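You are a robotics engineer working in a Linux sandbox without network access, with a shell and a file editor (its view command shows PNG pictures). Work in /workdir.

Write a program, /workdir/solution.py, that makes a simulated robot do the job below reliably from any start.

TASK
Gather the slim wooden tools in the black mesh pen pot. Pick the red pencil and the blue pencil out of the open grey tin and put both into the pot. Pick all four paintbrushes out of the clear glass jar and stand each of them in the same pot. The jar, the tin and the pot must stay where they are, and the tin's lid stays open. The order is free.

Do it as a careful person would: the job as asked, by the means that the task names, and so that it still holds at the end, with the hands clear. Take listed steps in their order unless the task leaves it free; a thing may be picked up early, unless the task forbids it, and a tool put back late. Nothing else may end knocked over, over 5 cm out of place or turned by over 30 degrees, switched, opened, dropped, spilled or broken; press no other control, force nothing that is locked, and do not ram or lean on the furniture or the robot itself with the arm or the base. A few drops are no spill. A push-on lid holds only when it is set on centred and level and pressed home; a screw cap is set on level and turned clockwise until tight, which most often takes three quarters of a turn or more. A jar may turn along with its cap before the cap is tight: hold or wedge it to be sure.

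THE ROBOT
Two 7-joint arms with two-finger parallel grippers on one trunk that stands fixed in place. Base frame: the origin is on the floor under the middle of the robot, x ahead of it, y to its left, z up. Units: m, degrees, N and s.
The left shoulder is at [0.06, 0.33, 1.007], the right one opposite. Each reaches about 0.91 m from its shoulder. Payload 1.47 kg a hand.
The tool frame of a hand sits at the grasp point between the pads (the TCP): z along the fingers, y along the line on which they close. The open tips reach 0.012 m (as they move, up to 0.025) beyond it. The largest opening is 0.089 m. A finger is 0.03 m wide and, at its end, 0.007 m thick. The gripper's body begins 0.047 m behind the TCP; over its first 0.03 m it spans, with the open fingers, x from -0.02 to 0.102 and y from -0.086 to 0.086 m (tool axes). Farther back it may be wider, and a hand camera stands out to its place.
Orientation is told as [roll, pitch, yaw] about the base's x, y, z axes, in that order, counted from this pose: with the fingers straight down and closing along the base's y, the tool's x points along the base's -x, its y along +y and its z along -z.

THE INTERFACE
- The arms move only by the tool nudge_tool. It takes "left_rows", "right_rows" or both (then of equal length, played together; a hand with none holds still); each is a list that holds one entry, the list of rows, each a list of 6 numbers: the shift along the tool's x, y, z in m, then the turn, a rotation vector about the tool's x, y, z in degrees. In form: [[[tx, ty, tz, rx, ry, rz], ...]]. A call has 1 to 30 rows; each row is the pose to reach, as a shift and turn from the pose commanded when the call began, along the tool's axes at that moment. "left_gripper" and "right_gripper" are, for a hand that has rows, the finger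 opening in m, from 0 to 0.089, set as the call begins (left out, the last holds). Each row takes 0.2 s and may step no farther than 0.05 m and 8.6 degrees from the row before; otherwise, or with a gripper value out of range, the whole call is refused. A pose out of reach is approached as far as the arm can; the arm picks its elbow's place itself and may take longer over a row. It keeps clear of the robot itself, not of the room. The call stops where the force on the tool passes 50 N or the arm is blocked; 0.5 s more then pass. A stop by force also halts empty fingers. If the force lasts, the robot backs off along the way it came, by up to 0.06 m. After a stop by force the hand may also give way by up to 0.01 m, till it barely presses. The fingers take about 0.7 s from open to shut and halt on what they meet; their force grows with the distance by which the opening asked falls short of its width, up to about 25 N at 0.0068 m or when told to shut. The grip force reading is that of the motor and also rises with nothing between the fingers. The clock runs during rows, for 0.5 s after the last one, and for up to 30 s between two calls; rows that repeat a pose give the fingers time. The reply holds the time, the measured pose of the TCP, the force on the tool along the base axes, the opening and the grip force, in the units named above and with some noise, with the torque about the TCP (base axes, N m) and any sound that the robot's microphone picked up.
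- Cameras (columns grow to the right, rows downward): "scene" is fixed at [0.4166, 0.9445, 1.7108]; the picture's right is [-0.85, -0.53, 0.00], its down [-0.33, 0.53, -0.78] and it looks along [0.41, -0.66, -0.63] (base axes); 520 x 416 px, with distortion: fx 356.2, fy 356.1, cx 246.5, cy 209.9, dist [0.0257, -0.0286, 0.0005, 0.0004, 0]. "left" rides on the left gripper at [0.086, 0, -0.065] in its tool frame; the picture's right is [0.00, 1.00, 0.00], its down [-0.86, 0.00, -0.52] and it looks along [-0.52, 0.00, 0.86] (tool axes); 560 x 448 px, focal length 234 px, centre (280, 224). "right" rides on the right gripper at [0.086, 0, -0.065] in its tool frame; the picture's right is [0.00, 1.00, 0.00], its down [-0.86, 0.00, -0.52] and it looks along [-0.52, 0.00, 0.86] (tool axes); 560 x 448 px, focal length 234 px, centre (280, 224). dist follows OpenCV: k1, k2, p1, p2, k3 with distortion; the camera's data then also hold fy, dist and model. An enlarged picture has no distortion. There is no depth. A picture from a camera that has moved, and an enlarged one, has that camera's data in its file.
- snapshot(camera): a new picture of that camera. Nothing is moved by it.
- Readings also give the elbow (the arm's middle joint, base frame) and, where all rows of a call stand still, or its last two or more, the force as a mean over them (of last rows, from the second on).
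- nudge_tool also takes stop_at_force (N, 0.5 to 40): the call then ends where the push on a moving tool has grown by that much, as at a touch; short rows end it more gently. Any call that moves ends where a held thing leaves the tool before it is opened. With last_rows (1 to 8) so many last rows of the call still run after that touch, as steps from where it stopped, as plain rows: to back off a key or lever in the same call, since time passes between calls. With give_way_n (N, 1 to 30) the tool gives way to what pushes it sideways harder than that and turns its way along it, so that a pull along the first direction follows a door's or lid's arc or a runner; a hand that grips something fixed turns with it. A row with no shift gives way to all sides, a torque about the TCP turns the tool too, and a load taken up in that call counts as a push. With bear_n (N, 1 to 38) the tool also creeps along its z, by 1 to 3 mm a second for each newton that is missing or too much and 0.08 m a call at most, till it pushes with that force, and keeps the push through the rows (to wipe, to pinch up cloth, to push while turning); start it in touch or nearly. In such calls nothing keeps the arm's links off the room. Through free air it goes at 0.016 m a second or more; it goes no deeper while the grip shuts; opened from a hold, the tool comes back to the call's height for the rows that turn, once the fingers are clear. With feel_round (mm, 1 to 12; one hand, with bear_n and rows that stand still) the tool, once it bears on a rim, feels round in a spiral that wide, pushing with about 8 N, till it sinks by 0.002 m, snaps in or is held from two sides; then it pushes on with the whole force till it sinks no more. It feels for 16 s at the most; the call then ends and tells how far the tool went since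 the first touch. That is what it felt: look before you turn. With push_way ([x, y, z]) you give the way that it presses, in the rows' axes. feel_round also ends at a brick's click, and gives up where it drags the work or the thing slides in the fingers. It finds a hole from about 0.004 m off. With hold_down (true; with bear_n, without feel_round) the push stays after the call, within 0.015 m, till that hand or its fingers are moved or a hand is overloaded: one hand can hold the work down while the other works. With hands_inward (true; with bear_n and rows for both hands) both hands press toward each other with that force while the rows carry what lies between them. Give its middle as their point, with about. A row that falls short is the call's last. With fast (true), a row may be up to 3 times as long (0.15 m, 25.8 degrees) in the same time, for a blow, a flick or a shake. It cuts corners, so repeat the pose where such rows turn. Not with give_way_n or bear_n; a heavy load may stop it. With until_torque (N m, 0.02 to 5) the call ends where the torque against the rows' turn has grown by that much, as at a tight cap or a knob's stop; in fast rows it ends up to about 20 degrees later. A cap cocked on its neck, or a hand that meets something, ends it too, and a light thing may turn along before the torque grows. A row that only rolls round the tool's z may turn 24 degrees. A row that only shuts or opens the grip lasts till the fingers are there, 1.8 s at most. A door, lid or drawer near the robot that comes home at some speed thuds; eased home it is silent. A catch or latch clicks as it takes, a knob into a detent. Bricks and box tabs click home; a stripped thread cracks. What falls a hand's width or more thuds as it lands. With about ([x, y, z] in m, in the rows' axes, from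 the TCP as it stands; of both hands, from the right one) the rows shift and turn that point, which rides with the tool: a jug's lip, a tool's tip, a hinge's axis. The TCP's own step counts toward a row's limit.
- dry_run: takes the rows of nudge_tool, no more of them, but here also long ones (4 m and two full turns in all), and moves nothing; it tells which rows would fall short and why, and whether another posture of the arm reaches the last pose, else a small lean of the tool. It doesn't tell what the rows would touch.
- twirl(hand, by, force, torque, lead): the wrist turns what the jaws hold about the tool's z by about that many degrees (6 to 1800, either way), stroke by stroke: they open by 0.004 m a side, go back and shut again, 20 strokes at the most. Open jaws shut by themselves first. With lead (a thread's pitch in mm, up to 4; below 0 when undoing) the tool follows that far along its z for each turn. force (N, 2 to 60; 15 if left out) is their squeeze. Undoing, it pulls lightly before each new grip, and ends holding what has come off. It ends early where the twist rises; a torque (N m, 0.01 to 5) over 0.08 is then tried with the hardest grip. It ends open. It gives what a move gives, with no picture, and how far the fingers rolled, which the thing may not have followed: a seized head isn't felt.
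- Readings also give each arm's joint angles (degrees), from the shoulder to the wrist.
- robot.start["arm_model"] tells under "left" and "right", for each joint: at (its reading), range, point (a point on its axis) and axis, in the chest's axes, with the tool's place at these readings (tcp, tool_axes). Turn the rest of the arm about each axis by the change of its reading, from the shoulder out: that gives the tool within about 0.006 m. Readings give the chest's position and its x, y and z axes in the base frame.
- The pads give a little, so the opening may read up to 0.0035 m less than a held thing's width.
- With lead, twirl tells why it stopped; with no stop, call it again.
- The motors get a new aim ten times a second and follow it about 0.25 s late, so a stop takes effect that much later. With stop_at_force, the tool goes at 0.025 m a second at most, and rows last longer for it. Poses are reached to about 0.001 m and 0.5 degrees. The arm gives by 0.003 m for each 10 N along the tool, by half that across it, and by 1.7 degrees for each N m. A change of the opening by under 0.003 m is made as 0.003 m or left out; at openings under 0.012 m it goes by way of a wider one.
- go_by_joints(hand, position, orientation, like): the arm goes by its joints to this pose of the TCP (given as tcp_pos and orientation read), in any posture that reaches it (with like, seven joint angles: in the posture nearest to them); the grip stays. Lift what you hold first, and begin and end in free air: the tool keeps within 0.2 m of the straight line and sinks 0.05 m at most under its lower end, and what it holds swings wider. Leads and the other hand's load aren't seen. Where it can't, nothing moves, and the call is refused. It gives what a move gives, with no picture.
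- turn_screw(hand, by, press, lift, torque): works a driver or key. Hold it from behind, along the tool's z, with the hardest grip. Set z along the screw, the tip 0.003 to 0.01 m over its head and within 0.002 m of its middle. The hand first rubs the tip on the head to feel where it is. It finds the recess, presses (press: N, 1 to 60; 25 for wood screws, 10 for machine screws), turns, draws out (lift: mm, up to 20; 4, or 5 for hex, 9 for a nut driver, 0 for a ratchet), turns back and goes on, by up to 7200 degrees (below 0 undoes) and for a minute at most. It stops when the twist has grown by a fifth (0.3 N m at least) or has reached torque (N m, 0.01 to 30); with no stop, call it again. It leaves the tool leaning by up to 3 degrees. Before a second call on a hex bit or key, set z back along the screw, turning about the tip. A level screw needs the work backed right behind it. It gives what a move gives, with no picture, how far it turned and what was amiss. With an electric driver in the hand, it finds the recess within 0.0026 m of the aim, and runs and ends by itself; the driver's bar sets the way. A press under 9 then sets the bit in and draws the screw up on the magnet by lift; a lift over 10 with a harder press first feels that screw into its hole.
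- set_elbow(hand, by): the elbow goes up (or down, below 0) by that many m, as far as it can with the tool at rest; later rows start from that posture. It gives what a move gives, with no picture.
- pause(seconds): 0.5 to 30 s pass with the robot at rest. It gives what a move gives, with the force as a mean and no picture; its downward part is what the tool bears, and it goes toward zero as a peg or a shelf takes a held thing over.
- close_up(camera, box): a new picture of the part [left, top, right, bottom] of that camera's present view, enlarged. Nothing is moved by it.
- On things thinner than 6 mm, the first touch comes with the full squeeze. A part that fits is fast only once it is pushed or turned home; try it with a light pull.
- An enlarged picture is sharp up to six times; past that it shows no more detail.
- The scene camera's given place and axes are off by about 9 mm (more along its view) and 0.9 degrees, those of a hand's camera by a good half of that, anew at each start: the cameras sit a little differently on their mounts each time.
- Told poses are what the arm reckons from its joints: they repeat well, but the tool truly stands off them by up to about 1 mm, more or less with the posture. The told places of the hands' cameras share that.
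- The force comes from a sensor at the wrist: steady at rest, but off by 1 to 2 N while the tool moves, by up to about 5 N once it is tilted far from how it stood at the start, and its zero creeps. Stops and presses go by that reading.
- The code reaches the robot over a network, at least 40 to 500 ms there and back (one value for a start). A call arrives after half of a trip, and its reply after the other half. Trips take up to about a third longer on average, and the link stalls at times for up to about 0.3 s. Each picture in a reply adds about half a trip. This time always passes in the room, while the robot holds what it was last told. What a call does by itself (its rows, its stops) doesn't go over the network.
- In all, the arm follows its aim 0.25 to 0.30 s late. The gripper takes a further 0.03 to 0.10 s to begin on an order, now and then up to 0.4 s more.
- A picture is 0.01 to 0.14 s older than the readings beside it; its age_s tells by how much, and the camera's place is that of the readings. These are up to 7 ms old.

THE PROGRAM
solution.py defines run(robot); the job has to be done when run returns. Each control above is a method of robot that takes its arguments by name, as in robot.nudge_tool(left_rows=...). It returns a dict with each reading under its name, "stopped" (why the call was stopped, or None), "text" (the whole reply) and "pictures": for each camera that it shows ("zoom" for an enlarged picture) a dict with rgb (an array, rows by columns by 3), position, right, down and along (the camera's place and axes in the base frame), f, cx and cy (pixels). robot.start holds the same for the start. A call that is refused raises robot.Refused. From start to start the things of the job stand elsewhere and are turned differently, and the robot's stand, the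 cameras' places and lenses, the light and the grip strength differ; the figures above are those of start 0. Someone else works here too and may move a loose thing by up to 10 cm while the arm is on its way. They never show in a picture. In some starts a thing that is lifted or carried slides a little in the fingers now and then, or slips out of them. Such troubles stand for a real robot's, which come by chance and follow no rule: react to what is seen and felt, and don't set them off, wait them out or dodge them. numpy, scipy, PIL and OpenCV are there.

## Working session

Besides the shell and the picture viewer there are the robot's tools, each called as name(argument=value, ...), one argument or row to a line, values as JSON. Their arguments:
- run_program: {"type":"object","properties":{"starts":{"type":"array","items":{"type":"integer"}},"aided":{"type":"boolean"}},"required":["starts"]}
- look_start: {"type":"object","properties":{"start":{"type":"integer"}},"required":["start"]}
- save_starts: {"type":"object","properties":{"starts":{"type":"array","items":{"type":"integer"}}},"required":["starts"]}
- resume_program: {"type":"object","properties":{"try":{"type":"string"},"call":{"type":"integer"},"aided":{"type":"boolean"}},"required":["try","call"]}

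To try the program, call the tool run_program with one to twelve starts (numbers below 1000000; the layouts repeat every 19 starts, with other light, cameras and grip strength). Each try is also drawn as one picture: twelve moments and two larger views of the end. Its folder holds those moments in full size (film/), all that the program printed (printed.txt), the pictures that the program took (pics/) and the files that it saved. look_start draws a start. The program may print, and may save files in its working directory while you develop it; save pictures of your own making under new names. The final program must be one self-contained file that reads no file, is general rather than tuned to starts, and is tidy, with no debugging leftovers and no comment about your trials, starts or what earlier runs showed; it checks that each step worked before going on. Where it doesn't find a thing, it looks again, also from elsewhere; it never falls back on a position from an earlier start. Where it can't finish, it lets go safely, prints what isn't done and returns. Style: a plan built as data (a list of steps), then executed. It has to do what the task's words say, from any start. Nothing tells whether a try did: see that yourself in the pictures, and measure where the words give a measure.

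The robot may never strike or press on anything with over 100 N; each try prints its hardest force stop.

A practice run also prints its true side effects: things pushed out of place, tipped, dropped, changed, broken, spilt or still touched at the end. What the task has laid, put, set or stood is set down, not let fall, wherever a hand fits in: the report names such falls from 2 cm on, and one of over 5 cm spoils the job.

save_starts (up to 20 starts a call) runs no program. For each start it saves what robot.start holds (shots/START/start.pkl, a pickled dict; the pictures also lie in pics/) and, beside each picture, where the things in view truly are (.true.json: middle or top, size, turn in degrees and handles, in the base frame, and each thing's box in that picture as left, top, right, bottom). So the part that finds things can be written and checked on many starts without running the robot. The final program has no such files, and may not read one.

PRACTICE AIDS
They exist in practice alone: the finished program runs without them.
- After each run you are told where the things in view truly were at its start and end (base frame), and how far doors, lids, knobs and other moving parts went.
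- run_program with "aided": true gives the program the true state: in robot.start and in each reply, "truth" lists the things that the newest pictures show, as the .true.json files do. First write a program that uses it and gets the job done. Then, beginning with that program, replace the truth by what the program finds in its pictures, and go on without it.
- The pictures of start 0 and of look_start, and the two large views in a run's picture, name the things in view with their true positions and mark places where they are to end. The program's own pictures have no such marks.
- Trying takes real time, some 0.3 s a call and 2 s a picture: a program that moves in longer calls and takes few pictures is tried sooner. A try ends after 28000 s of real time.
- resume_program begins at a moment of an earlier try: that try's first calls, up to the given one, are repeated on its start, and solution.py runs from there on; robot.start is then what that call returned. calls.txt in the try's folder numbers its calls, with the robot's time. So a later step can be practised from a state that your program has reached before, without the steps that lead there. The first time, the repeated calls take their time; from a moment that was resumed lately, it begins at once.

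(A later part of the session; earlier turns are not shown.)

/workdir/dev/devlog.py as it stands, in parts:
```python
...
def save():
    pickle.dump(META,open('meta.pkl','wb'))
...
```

View /workdir/dev/v161.png

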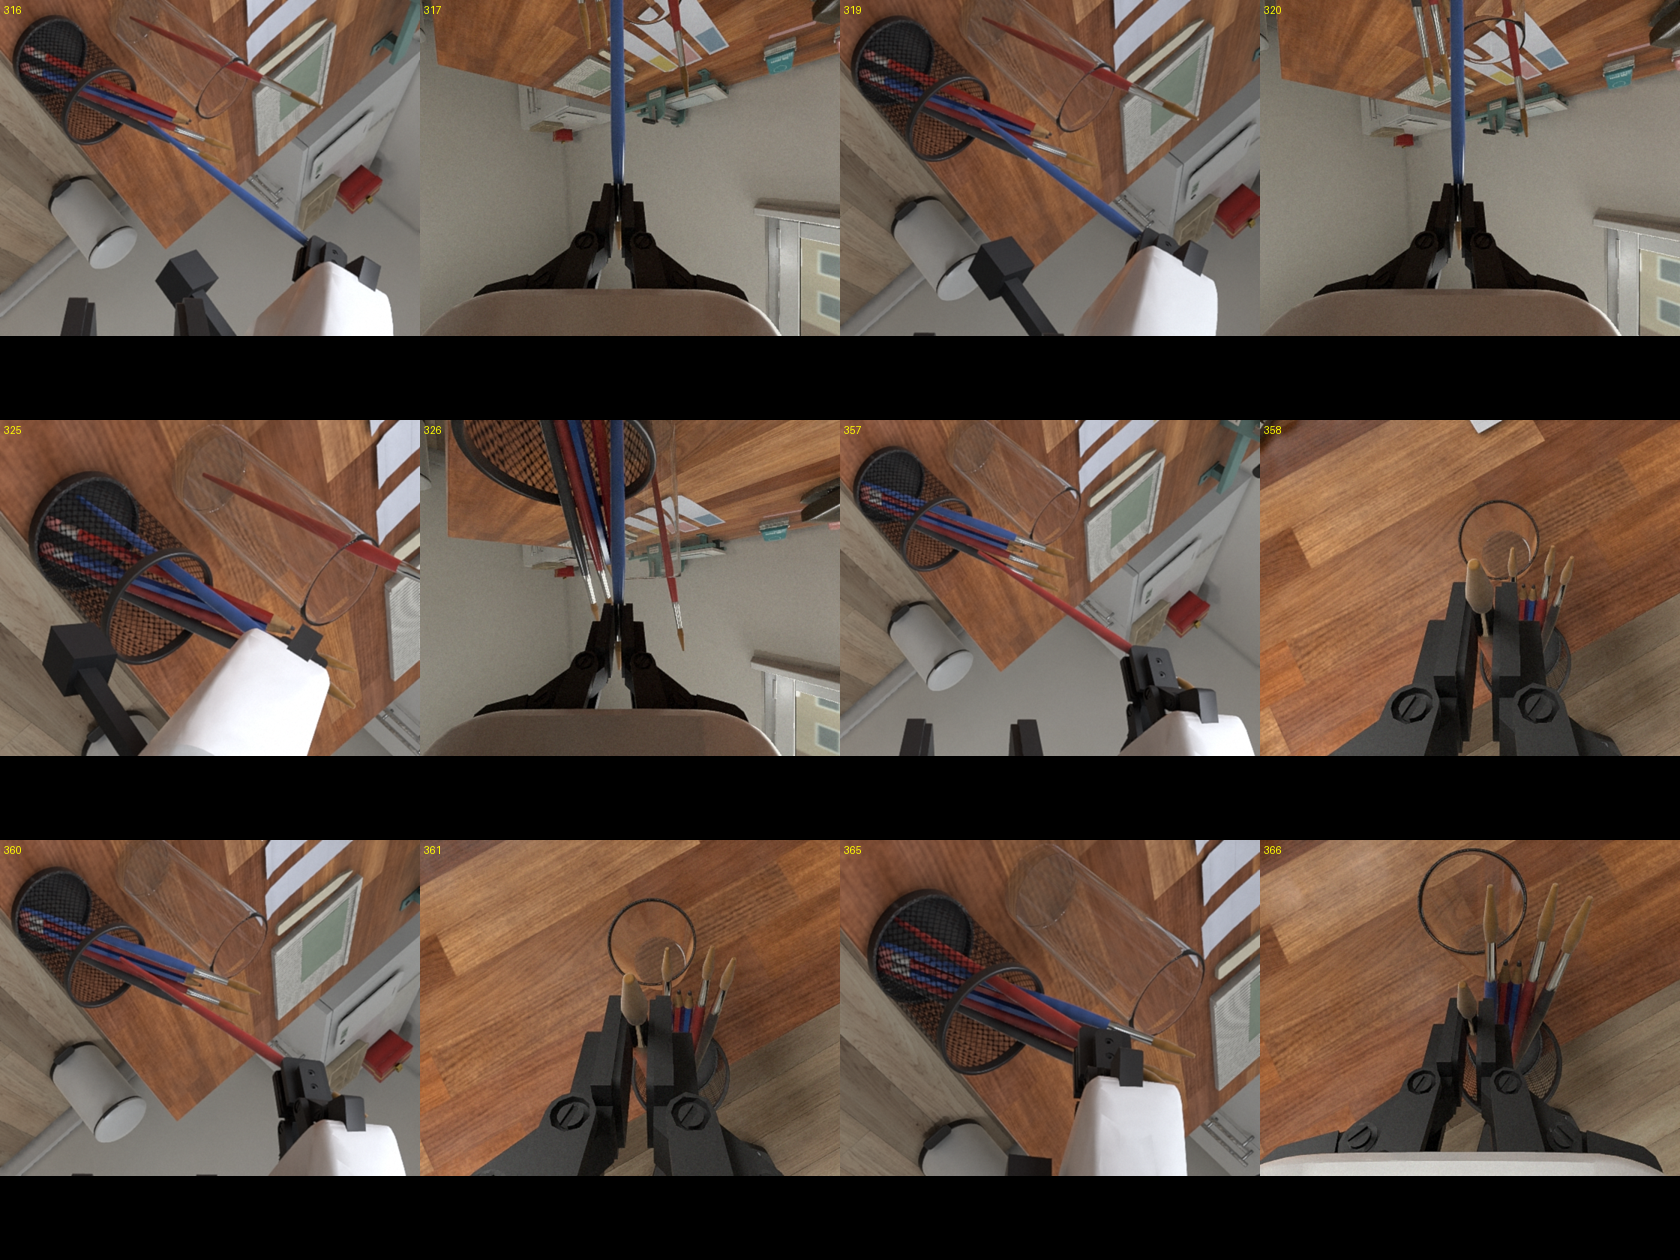

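```bash
cd /workdir && python3 -c "
from PIL import Image, ImageDraw
names=['365','366','379','380','392','393','395','396','401','402','414','417']
ims=[Image.open(f'runs/041_start161/pics/{n}_zoom.png').convert('RGB') for n in names]
W,H=500,400
sheet=Image.new('RGB',(W*4,H*3))
for i,(n,im) in enumerate(zip(names,ims)):
    im.thumbnail((W,H)); sheet.paste(im,((i%4)*W,(i//4)*H)); ImageDraw.Draw(sheet).text(((i%4)*W+4,(i//4)*H+4),n,fill='yellow')
sheet.save('dev/v161b.png')
"; cat src/55_sticks.py | sed -n 1,260p
```

```text
# ---------------------------------------------------------------- finding pencils and brushes

CLEAR_ENOUGH = 0.4


def stripe_score(pictures, material, stations, radii, feet, axes):
    """How well a stripe of a material shows at these stations on each line, from 0 to 1."""
    radius = radii[:, None]
    points = feet[:, None] + stations[:, None] * axes[:, None]
    total, weight = 0.0, 0.0
    for p in pictures:
        pixels, step = sideways(p, points, axes[:, None])
        edge = radius + 0.001 + 1.5 * p.range / p.f
        left, right, *inside = (pick(p.maps[material], pixels + step * offset)
                                for offset in (-edge, edge, -0.6 * radius, 0.0, 0.6 * radius))
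        ridge = np.mean(inside, 0) - 0.4 * np.minimum(left, right) - 0.3 * (left + right)   # it may have one neighbour
        side_on = length(np.cross(unit(points - p.camera[:3, 3]), axes[:, None]))
        share = p.shows(points) * side_on * radii / radii.sum()
        total, weight = total + (ridge * share).sum(1), weight + share.sum(1)
    return total / np.maximum(weight, 0.3 * min(len(pictures), 3))


def paint_score(pictures, kind, colour, feet, axes):
    stations = np.linspace(kind.paint[0] + 0.004, kind.paint[1] - 0.004, 24)
    return stripe_score(pictures, colour, stations, np.interp(stations, *kind.profile), feet, axes)


def head_score(pictures, feet, axes):
    material, begin, end = BRUSH.mark
    stations = np.linspace(begin + 0.002, end - 0.002, 6)
    return stripe_score(pictures, material, stations, np.linspace(0.0035, 0.002, 6), feet, axes)


def stick_score(pictures, kind, colour, feet, axes):
    """The shafts of pencils and brushes are much alike, and run together in a bunch; the heads stand apart."""
    paint = paint_score(pictures, kind, colour, feet, axes)
    return paint + 0.4 * head_score(pictures, feet, axes) if kind is BRUSH else paint


def slide_into_place(pictures, stick, reach, either_way=False, doubt=0.0):
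    """The stick moved along its own line to where its ends are seen; each millimetre of that costs `doubt`."""
    kind, cell = stick.kind, 0.001
    marks = np.arange(-reach - 0.02, kind.length + reach + 0.02, cell)
    points = stick.at(marks)[:, None]

    def profile(material):
        def ridge(p):
            pixels, step = sideways(p, points, stick.axis)
            left, middle, right = (pick(p.maps[material], pixels + step * k * 0.007) for k in (-1, 0, 1))
            return middle - np.minimum(left, right) - 0.3
        return average(pictures, points, ridge, 0.5 * len(pictures))

    own = np.arange(-0.02, kind.length + 0.02, cell)
    painted = (own > kind.paint[0]) & (own < kind.paint[1])
    material, begin, end = kind.mark
    templates = [(profile(stick.colour), np.where(painted, 1.0, -1.0)),
                 (profile(material), 2.0 * ((own > begin) & (own < end)))]
    fits = np.array([sum(np.correlate(seen, template[::way], "valid") for seen, template in templates)
                     for way in ((1, -1) if either_way else (1,))])
    fits -= doubt * np.abs(np.arange(fits.shape[1]) - reach / cell)
    way, shift = np.unravel_index(np.argmax(fits), np.shape(fits))
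    return replace(stick, foot=stick.at(shift * cell - reach + way * kind.length), axis=stick.axis * (1 - 2 * way))


def align_stick(pictures, stick, step, within=None):
    """The stick moved sideways onto the shaft that the pictures show, square to `within` if that is given."""
    ways = np.array(across(stick.axis) if within is None else [unit(np.cross(within, stick.axis))])
    neck = stick.at(stick.kind.paint[1])

    def lines(values):
        feet = stick.foot + values[:, :len(ways)] @ ways
        return feet, unit(neck + values[:, len(ways):] @ ways - feet)
    best, score = climb(lambda v: stick_score(pictures, stick.kind, stick.colour, *lines(v)),
                        np.zeros(2 * len(ways)), np.full(2 * len(ways), step), 3)
    (foot,), (axis,) = lines(best[None])
    return replace(stick, foot=foot, axis=axis, score=score)


def fit_stick(pictures, stick, within=None, reach=0.02, either_way=False):
    """The stick near this one that the pictures show best."""
    for step in (0.002, 0.001):
        stick = align_stick(pictures, slide_into_place(pictures, stick, reach, either_way), step, within)
    return stick


def fit_in_hand(picture, hand, slide, others):
    """How the stick now lies between the pads, in the tool frame; it may have swung there, and slid this far."""
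    held, pads = hand.held, UP * (fingertip(hand.opening) - 0.008)
    grip = (pads - held.foot) @ held.axis
    swings, depths = lattice(np.arange(-60, 60.1, 1.0), np.arange(-0.016, 0.0161, 0.002), [0]).reshape(-1, 3).T[:2]
    axes = Rotation.from_rotvec(np.outer(swings, [0, 1, 0]), degrees=True).apply(held.axis)
    feet = held.at(grip) + np.outer(depths, UP) - grip * axes
    feet, axes = carry(hand.pose, feet), axes @ hand.pose[:3, :3].T
    best = (paint_score([picture], held.kind, held.colour, feet, axes) - 0.002 * np.abs(swings)).argmax()
    stick = align_stick([picture], replace(held, foot=feet[best], axis=axes[best]), 0.002, hand.pose[:3, 1])
    alone = picture.apart_from(*[other for other in others if other.colour == held.colour])
    stick = slide_into_place([alone], stick, slide, doubt=0.15)
    return align_stick([picture], stick, 0.001, hand.pose[:3, 1]).moved(np.linalg.inv(hand.pose))


def likely_lines(points, weights, count):
    """Lines through many of the points, as (a point, direction); the best first."""
    chance = np.random.default_rng(0)
    for _ in range(count):
        if len(points) < 12:
            return
        some = chance.permutation(len(points))[:1500]
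        a, b = points[chance.choice(some, (2, 600))]
        apart = length(b - a) > 0.03
        if not apart.any():
            return
        a, ways = a[apart], unit((b - a)[apart])
        offsets = points[some] - a[:, None]
        along = np.einsum("lpi,li->lp", offsets, ways)
        near = ((offsets ** 2).sum(-1) - along ** 2 < 0.004 ** 2) & (np.abs(along) < 0.15)
        best = (near @ weights[some]).argmax()
        members = points[some][near[best]]
        centre = members.mean(0)
        way = np.linalg.svd(members - centre, full_matrices=False)[2][0]
        yield centre, way
        rest = (length(np.cross(points - centre, way)) > 0.007) | (length(points - centre) > 0.15)
        points, weights = points[rest], weights[rest]


def cloud(pictures, space, material):
    """The points of a space at which the pictures agree best that there is this material, and their votes."""
    seen = np.array([p.sample(p.maps[material], space) for p in pictures])
    some = seen.sum(0) > 0.6 * min(2, len(pictures))
    space, seen = space[some], seen[:, some]
    shown = np.array([p.shows(space) for p in pictures])
    votes = (seen * shown).sum(0) / np.maximum(shown.sum(0), min(2, len(pictures)))
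    likely = votes > max(0.45, np.sort(votes)[-4000:].min(initial=1))
    return space[likely], votes[likely]


def brush_guesses(pictures, colour, handles, heads):
    """Brushes on the best of many lines from a cloud of handle points to a cloud of bristle points."""
    if not len(handles[0]) or not len(heads[0]):
        return []
    chance = np.random.default_rng(0)
    low, high = (points[chance.choice(len(points), 30000, p=votes ** 6 / (votes ** 6).sum())]
                 for points, votes in (handles, heads))
    apart = np.flatnonzero(np.abs(length(high - low) - 0.13) < 0.06)[:1500]
    if not len(apart):
        return []
    axes = unit(high[apart] - low[apart])
    feet = high[apart] - np.mean(BRUSH.mark[1:]) * axes
    best = np.argsort(-stick_score(pictures, BRUSH, colour, feet, axes))[:2]
    return [Stick(BRUSH, colour, feet[i], axes[i]) for i in best]


def convincing(pictures, stick):
    feet, axes = stick.foot[None], stick.axis[None]
    paint, head = paint_score(pictures, stick.kind, stick.colour, feet, axes)[0], head_score(pictures, feet, axes)[0]
    log("fit", stick, paint, head)
    return paint > CLEAR_ENOUGH and (stick.kind is PENCIL or head > 0.25)


def likely_sticks(pictures, space, kind, colour, within):
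    """Sticks of this kind and colour that the pictures show in a space; several may be the same one."""
    points, votes = shafts = cloud(pictures, space, colour)
    if kind is BRUSH:
        guesses = brush_guesses(pictures, colour, shafts, cloud(pictures, space, "bristle"))
        fits = [fit_stick(pictures, guess, within) for guess in guesses]
    else:
        fits = [fit_stick(pictures, Stick(kind, colour, centre - way * kind.length / 2, way), within, 0.09, True)
                for centre, way in likely_lines(points, votes ** 3, 2)]
    return [stick for stick in fits if convincing(pictures, stick)]


def find_sticks(pictures, space, wanted, table, within=None):
    """Up to one stick for each wanted (kind, colour) in a space; each claims its pixels, the brushes first."""
    found = []
    for kind in (BRUSH, PENCIL):
        colours = [colour for sort, colour in wanted if sort is kind]
        for _ in range(kind.count):
            fits = [stick for colour in dict.fromkeys(colours)
                    for stick in likely_sticks(pictures, space, kind, colour, within)
                    if min(stick.foot[2], stick.top[2]) > table - 0.012]
            if not fits:
                break
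            best = max(fits, key=lambda stick: stick.score)
            found.append(best)
            colours.remove(best.colour)
            pictures = [p.apart_from(best) for p in pictures]
    return found


def column(base, radius, low, high, cell=0.002):
    """Points that fill an upright cylinder."""
    span = np.arange(-radius, radius, cell)
    points = lattice(span, span, np.arange(low, high, 2 * cell)).reshape(-1, 3)
    return base + points[length(points[:, :2]) < radius]
```

View /workdir/dev/v161b.png

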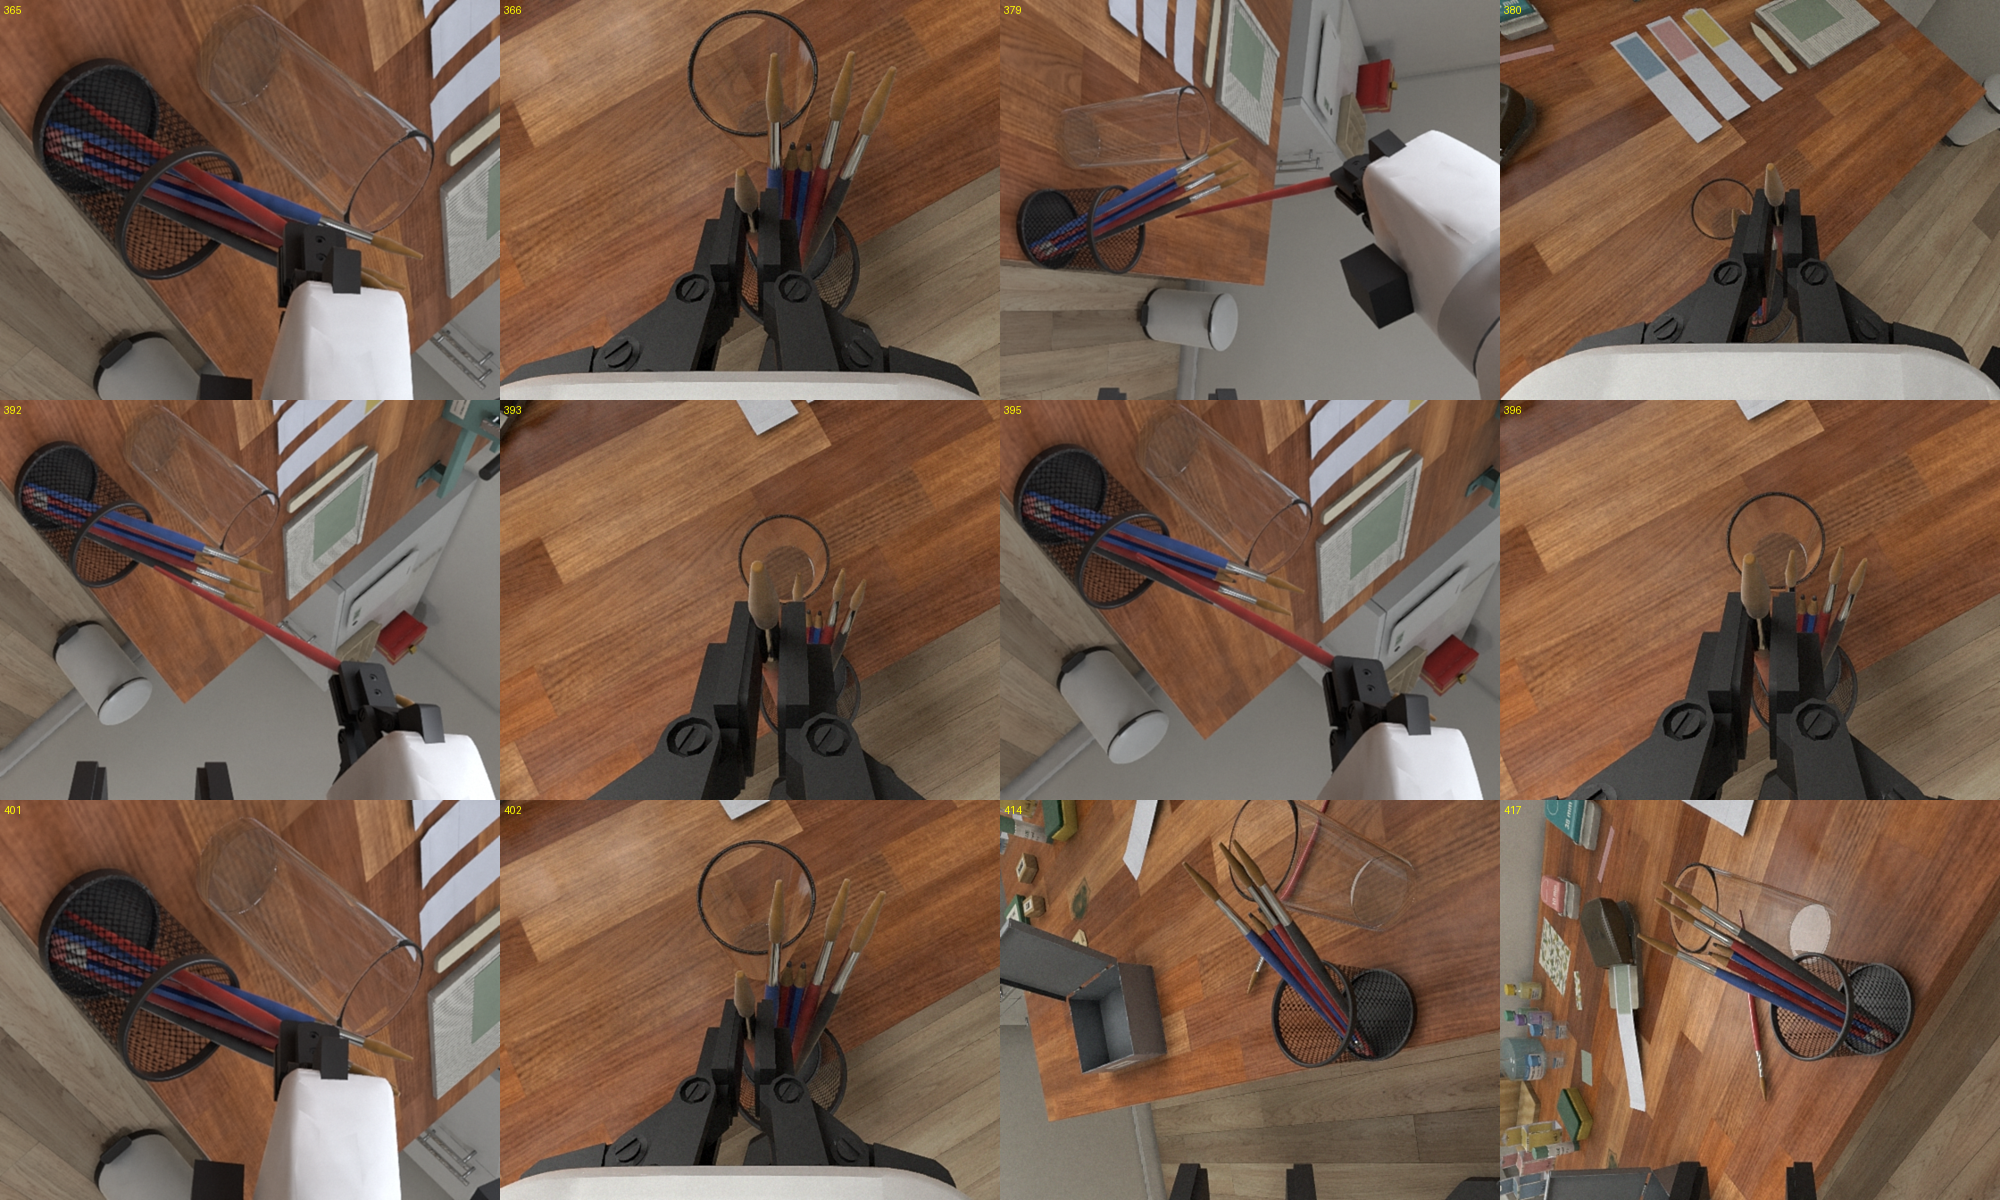

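```bash
cd /workdir && ls dev; cat runs/041_start161/pics/365_zoom.json; echo; cat runs/041_start161/pics/366_zoom.json; echo; cat src/40_picture.py; cat dev/devlog.py dev/devtail.py
```

```text
b.sh
base.py
bench.py
build.sh
collect.py
devlog.py
devtail.py
ed.py
fs.pkl
fs.txt
geom.py
hard.txt
lg.sh
m.png
mkplans.py
montage.py
off.py
plans.pkl
rk.sh
rl.py
scenes0.png
scenes1.png
short.py
show.py
sl.sh
slides.py
sol_030.py
sol_031_final.py
sol_034_final.py
sol_037_final.py
sol_041_final.py
src_038
src_041
sum.sh
sw1.txt
sw2.txt
t_126.py
t_126b.py
t_151.py
t_151b.py
t_cal.py
t_drop.py
t_f.py
t_fh.py
t_fs.py
t_g.py
t_jar.py
t_kin.py
t_land.py
t_land2.py
t_land3.py
t_ld.py
t_nr.py
t_p.py
t_path.py
t_pf.py
t_pot.py
t_rake.py
t_rim.py
t_s.py
t_s2.py
t_sl.py
t_st.py
t_sweep.py
t_sweep2.py
t_tin.py
t_up.py
t_v.py
twin.py
unused.py
v0.py
v161.png
v161b.png
x_rake.py
x_resume.py
x_slip.py
x_tw.py
x_tw2.py
xbuild.sh
{"position": [0.5306, 0.1559, 1.1644], "right": [0.7482, -0.28, 0.6015], "down": [-0.6625, -0.2647, 0.7007], "along": [-0.037, -0.9228, -0.3836], "f": 848.9, "cx": 276.4, "cy": 505.8, "age_s": 0.021}
{"position": [0.6243, -0.1918, 1.0831], "right": [-0.4889, -0.8708, -0.0523], "down": [-0.8646, 0.4917, -0.104], "along": [0.1163, -0.0057, -0.9932], "f": 340.5, "cx": 304.8, "cy": 181.0, "age_s": 0.022}
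# ---------------------------------------------------------------- pictures

def camera_pose(data):
    return frame(data["position"], data["down"], data["along"])


def smooth(image, sigma):
    return cv2.GaussianBlur(image, (0, 0), sigma)


class Picture:
    """A hand camera's picture, which knows where the robot itself is in the way."""

    def __init__(self, data, hand, distance):
        self.rgb, self.hand, self.range = data["rgb"], hand, distance
        self.told = camera_pose(data)
        self.f, self.centre = data["f"], np.array([data["cx"], data["cy"]]) - 0.5
        self.taken = np.zeros(self.rgb.shape[:2], np.uint8)
        self.robot = np.vstack([placed([hand.pose], hand_balls(hand.opening))[0],
                                placed([hand.other.pose], hand_balls(hand.other.opening))[0],
                                arm_balls(hand.other.kinematics, hand.other.posture[None])[0]])
        log("picture", self)

    @property
    def camera(self):
        return self.told @ self.hand.mount_error

    def project(self, points):
        """Pixels of the points, and their distances along the view."""
        camera = self.camera
        seen = (points - camera[:3, 3]) @ camera[:3, :3]
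        depth = np.maximum(seen[..., 2], 1e-3)
        return self.f * seen[..., :2] / depth[..., None] + self.centre, depth

    def rays(self, pixels):
        """Lines of sight in the camera's own axes, scaled to unit depth."""
        flat = (pixels - self.centre) / self.f
        return np.concatenate([flat, np.ones_like(flat[..., :1])], -1)

    def coarse_rays(self):
        height, width = self.rgb.shape[:2]
        return self.rays(np.stack(np.meshgrid(np.arange(0, width, 4), np.arange(0, height, 4)), -1) + 1.5)

    @cached_property
    def free_depth(self):
        """How far each coarse pixel sees before it meets the robot."""
        sight = unit(self.coarse_rays())
        depth = np.full(sight.shape[:2], 9.0)
        for centre, radius in zip(carry(np.linalg.inv(self.camera), self.robot[:, :3]), self.robot[:, 3] + 0.002):
            far = length(centre)
            if far > radius + 0.012:
                covered = sight @ centre > np.sqrt(far ** 2 - radius ** 2)
                depth[covered] = np.minimum(depth[covered], (far - radius / 2) * sight[covered, 2])
        return depth

    def shows(self, points):
        """Which of the points are inside the picture, and neither behind the robot nor explained."""
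        pixels, depth = self.project(points)
        size = np.array(self.rgb.shape[1::-1])
        inside = ((pixels > 1) & (pixels < size - 2)).all(-1) & (depth > 0.03)
        u, v = np.moveaxis(np.clip(pixels + 0.5, 0, size - 1).astype(int), -1, 0)
        return inside & (depth < self.free_depth[v // 4, u // 4]) & (self.taken[v, u] == 0)

    def apart_from(self, *sticks):
        """The same picture with the pixels of known sticks set aside."""
        rest = copy.copy(self)
        rest.maps = dict(self.maps)
        for stick in sticks:
            cover, along = np.zeros_like(self.taken), line(0.0, stick.kind.length, 0.001)
            pixels, depth = self.project(stick.at(along))
            radii = (np.interp(along, *stick.kind.profile) + 0.001) * self.f / np.maximum(depth, 0.03) + 0.5
            for pixel, radius in zip(np.clip(pixels, -999, 9999).round().astype(int), radii.round().astype(int)):
                cv2.circle(cover, pixel.tolist(), int(radius), 1, -1)
            rest.taken, rest.maps[stick.colour] = rest.taken | cover, rest.maps[stick.colour] * (1 - cover)
        return rest

    def sample(self, image, points):
        return pick(image, self.project(points)[0])

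    @cached_property
    def logs(self):
        """Logarithms of the linear colours."""
        return smooth(2.2 * np.log((self.rgb.astype(np.float32) + 8) / 263), 0.7)

    def thin(self, feature, low, high):
        """From 0 to 1, how far a feature stands out in lines no wider than a tool."""
        size = 2 * int(0.010 * self.f / self.range) + 3
        disc = cv2.getStructuringElement(cv2.MORPH_ELLIPSE, (size, size))
        return ramp(cv2.morphologyEx(feature, cv2.MORPH_TOPHAT, disc), low, high)

    @cached_property
    def maps(self):
        """From 0 to 1, how much each pixel looks like each material."""
        red, green, blue = np.moveaxis(self.logs - self.hand.cast, 2, 0)
        maps = {"red": self.thin(np.maximum(np.minimum(red - 2 * green + blue, red - green), 0), 0.2, 0.8),
                "blue": self.thin(np.maximum(np.minimum(blue - green, blue - red + 0.6), -0.1), 0.18, 0.5),
                "dark": self.thin(-red, 0.4, 1.4),
                "bristle": self.thin(np.maximum(2 * green - red - blue, 0), 0.15, 0.6),
                "grey": 1 - ramp(np.abs(red - green) + np.abs(green - blue), 0.5, 1.0)}
        painted = cv2.dilate(np.maximum(maps["red"], maps["blue"]), np.ones((3, 3)))
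        maps["black"] = maps["dark"] * (1 - painted) * (1 - ramp(red - blue, 0.9, 1.5))
        return maps


def ramp(values, low, high):
    return np.clip((values - low) / (high - low), 0, 1)


def pick(image, pixels):
    """The image's values between its pixels."""
    flat = np.clip(pixels, -9, 9999).reshape(-1, 2).astype(np.float32)
    rows = np.resize(flat, (len(flat) // 1000 + 1, 1000, 2))
    values = cv2.remap(image, rows, None, cv2.INTER_LINEAR, borderMode=cv2.BORDER_REPLICATE)
    return values.reshape((-1,) + image.shape[2:])[:len(flat)].reshape(pixels.shape[:-1] + image.shape[2:])


# ---------------------------------------------------------------- the table and the cameras' true mounts

BENCH = (0.40, 1.10), (-0.60, 0.60)
WOOD_TINT = 0.8


def plan_grid(height, cell, area=BENCH):
    return lattice(np.arange(*area[0], cell), np.arange(*area[1], cell), [height])[:, :, 0]


def grain_from_above(picture, grid, fine, coarse):
    """The pattern on a level grid as this picture shows it, and where it shows it well."""
    grey = picture.sample(picture.logs.mean(2), grid)
    valid = picture.shows(grid) & (length(grid - picture.camera[:3, 3]) < 0.75)
    return smooth(grey, fine) - smooth(grey, coarse), valid


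def rough_table_height(pictures):
    """The height at which the pictures agree best about the table's pattern."""
    def agreement(height):
        views = [grain_from_above(p, plan_grid(height, 0.005), 1.5, 6) for p in pictures]
        signs = np.array([np.tanh(grain / 0.05) * valid for grain, valid in views])
        return (signs.sum(0) ** 2 - (signs ** 2).sum(0)).sum() / (signs ** 2).sum()
    return max(np.arange(0.66, 0.96, 0.01), key=agreement)


def peak_offset(a, b, c):
    return 0.5 * (a - c) / min(a - 2 * b + c, -1e-9)


def table_matches(pictures, height, reach):
    """Pairs of rays to the same spot of the table: (picture, ray, picture, ray)."""
    cell, half = 0.0015, 16
    grid = plan_grid(height, cell)
    views = [grain_from_above(p, grid, 0.8, 7) for p in pictures]
    span = half + int(reach / cell)
    inner = [ndimage.minimum_filter(valid, 2 * half + 9) for _, valid in views]
    spots = list(itertools.product(range(span, grid.shape[0] - span, 30), range(span, grid.shape[1] - span, 30)))
    matches = []
    for (a, b), (i, j) in itertools.product(itertools.combinations(range(len(pictures)), 2), spots):
        if not (inner[a][i, j] and inner[b][i, j]):
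            continue
        patch = views[a][0][i - half:i + half + 1, j - half:j + half + 1]
        fit = cv2.matchTemplate(views[b][0][i - span:i + span + 1, j - span:j + span + 1], patch, cv2.TM_CCOEFF_NORMED)
        u, v = np.unravel_index(fit.argmax(), fit.shape)
        if fit[u, v] < 0.75 or min(u, v) < 2 or max(u, v) > len(fit) - 3:
            continue
        around = fit[u - 2:u + 3, v - 2:v + 3].copy()
        around[1:4, 1:4] = 0
        if around.max() > fit[u, v] - 0.03:
            continue
        shift = np.array([u + peak_offset(*fit[u - 1:u + 2, v]), v + peak_offset(*fit[u, v - 1:v + 2])]) - span + half
        there = grid[i, j] + np.r_[shift * cell, 0]
        matches.append((a, pictures[a].rays(pictures[a].project(grid[i, j])[0]),
                        b, pictures[b].rays(pictures[b].project(there)[0])))
    return matches


def calibrate(hands, pictures):
    """Corrects the cameras' mounts until all pictures agree about the table; returns its height."""
    spread = np.tile([0.004, 0.004, 0.008] + [0.5] * 3, len(hands))
    guess = np.r_[np.zeros(len(spread)), rough_table_height(pictures)]

    def adopt(values):
        for hand, error in zip(hands, (values[:-1] * spread).reshape(-1, 6)):
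            hand.mount_error = stepped(np.eye(4), error)

    def misfit(values):
        adopt(values)
        cameras = np.array([p.camera for p in pictures])
        spots = []
        for index, rays in ((first, first_rays), (second, second_rays)):
            origin, sight = cameras[index, :3, 3], np.einsum("nij,nj->ni", cameras[index, :3, :3], rays)
            spots.append(origin + sight * ((values[-1] - origin[:, 2]) / sight[:, 2])[:, None])
        return np.r_[(spots[0] - spots[1])[:, :2].ravel() / 0.001, values[:-1]]

    for reach, tolerances in ((0.030, (8, 2)), (0.009, (1,))):
        matches = table_matches(pictures, guess[-1], reach)
        if len(matches) < 60:
            raise Trouble("the table's pattern is not recognised")
        first, first_rays, second, second_rays = (np.array(column) for column in zip(*matches))
        for tolerance in tolerances:
            guess = optimize.least_squares(misfit, guess, loss="cauchy", f_scale=tolerance, x_scale="jac").x
        adopt(guess)
    log("calibration", guess, misfit(guess), spread)
    return guess[-1]


def colour_cast(pictures, table):
    """The tint of a camera, from how the table's wood looks in its pictures."""
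    grid = plan_grid(table, 0.01, ((0.55, 0.85), (-0.45, 0.45)))
    red, green, blue = np.vstack([p.sample(p.logs, grid)[p.shows(grid)] for p in pictures]).T
    return np.float32([np.median(red - green) - WOOD_TINT, 0, WOOD_TINT - np.median(green - blue)])
import pickle, time, atexit
LOGF=open('log.txt','w'); T0=time.time(); META={'pics':[],'events':[]}; TRUTH={}; CTX={'step':''}
def note(*a):
    print(*a,file=LOGF); LOGF.flush()
def mm(v): return np.round(1000*np.asarray(v,float)).astype(int).tolist()
def sdesc(s): return '%s %.2f foot%s mid%s lean %.0f to %.0f'%(s.name,s.score,mm(s.foot),mm(s.middle),angle_between(s.axis,UP),azimuth_of(s.axis))
def hdesc(h):
    grip=-h.foot[0]/h.axis[0]; return 'grip %.1f slant %.1f way %d depth %.1f'%(1000*grip,-np.degrees(np.arcsin(h.axis[2])),np.sign(h.axis[0]),1000*(fingertip(0.008)-h.at(grip)[2]))
def rdesc(g):
    z=g.pose[:3,2]
    return '%s c=%.1f at %s head %.0f down %.0f q=%s | %s | %s'%(g.hand.name,g.cost,mm(g.pose[:3,3]),azimuth_of(z),-np.degrees(np.arcsin(z[2])),np.degrees(g.posture).round().astype(int).tolist(),hdesc(g.held),sdesc(g.stick))
def truth():
    t=TRUTH.get('now')
    if t: note('      truth',' '.join('%s%s%s'%(x['name'].split()[-1],mm(x.get('centre',x.get('top'))),x.get('tilt','')) for x in t if x['name'] in('pencil','art brush','pen pot','brush jar','cash tin')))
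def plain(s): return (s.kind.name,s.colour,s.foot,s.axis,s.score)
def save():
    pickle.dump(META,open('meta.pkl','wb'))
def log(what,*a):
    if what=='play':
        hand,reply,goal=a
        m=step_between(goal,hand.pose)
        extra=' '.join(l for l in reply['text'].split('\n') if 'sound' in l.lower() or 'hear' in l.lower())
        note('    play',hand.name[0],'t=%.1f'%reply['time_s'],mm(reply[hand.name+'_tcp_pos']),'miss %.1f %.1f'%(1000*length(m[:3]),length(m[3:])),'gap',hand.opening,'F',reply[hand.name+'_wrist_force'],np.round(reply[hand.name+'_joint angles']).astype(int).tolist(),reply['stopped'] or '',extra)
    elif what=='unwound': note('  UNWOUND'); log('play',*a)
    elif what=='picture':
        p=a[0]; h=p.hand
        if not getattr(h.robot,'_wrapped',False):
            pass
        META['pics'].append(dict(hand=h.name,told=p.told,f=p.f,centre=p.centre,robot=p.robot.astype(np.float32),range=p.range,tool=h.pose,opening=h.opening,step=CTX['step'],truth=TRUTH.get('now')))
    elif what=='step':
        CTX['step']=a[0]; note('== %s (real %.0f s, pic %d)'%(a[0],time.time()-T0,len(META['pics']))); CTX['job']=a[1]
    elif what=='survey':
        table,pot,ps,jar,js,tin,ts=a
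        note('  survey table %.4f pot %s %.2f bunch %s %.3f tin %s %.2f'%(table,mm(pot),ps,mm(jar),js,None if tin is None else mm(tin[:3,3]),ts))
        META['table']=table; META['hands']={h.name:(h.mount_error,h.cast) for h in CTX['job'].hands}
    elif what=='vessel':
        note('  vessel',a[0].__name__,mm(a[1]),'%.2f'%a[2],'pic',len(META['pics']))
    elif what=='sticks':
        for s in a[1]: note('  seen in',a[0],sdesc(s))
        truth()
        w=CTX['job'].world
        META['events'].append(dict(what=a[0],pic=len(META['pics']),n=CTX.get('n'),found=[plain(s) for s in a[1]],known=[plain(s) for s in w.sticks],pot=w.pot,jar=w.jar,tin=w.tin)); save()
    elif what in('grasp','placing'):
        note(' ',what,rdesc(a[0]),'(real %.0f)'%(time.time()-T0))
    elif what=='raking': note('  raking',a[0].hand.name,'%.1f'%a[0].cost,mm(a[0].pose[:3,3]),np.degrees(a[0].posture).round().tolist())
    elif what=='aim':
        note('  aim %.2f side %.1f along %.1f'%(a[0].score,1000*a[1],1000*a[2]),'pic',len(META['pics']))
    elif what=='load':
        hand,held,base,c=a
        note('  load',hdesc(held),'|',sdesc(held.moved(hand.pose)),'| pot',mm(base),'%.2f'%c,'pic',len(META['pics'])); truth()
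        w=CTX['job'].world
        META['events'].append(dict(what='load',pic=len(META['pics']),hand=hand.name,pose=hand.pose,opening=hand.opening,before=plain(hand.held),found=[plain(held)],known=[plain(s) for s in w.sticks],pot=base,jar=w.jar,tin=w.tin)); save()
    elif what=='noroute':
        hand,w,goal=a
        META['events'].append(dict(what='noroute',pic=len(META['pics']),hand=hand.name,goal=goal,known=[plain(s) for s in w.sticks],pot=w.pot,jar=w.jar,tin=w.tin,table=w.table,
            hands={h.name:(h.aim,h.posture,h.opening,h.held and plain(h.held)) for h in (hand,hand.other)})); save()
    elif what=='looked': CTX['n']=len(a[0])
    elif what in('calibration','fit'): pass
    else: note(' ',what,*a)
class Spy:
    def __init__(s,r): s._r=r; s.start=r.start; s.Refused=r.Refused
    def __getattr__(s,n):
        f=getattr(s._r,n)
        def g(**k):
            out=f(**k)
            if out.get('pictures') and 'truth' in out: TRUTH['now']=out['truth']
            if n in('nudge_tool','set_elbow'):
                odd=[l for l in out['text'].split('\n') if not l.startswith(('time_s','left','right','chest','stopped','truth'))]
                if n=='set_elbow': note('    ELBOW',round(k['by'],3))
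                if odd: note('    TEXT',' / '.join(odd)[:300])
            return out
        return g
_run=run
def run(robot):
    try: _run(Spy(robot))
    finally:
        save(); note('end real %.0f s'%(time.time()-T0))
```

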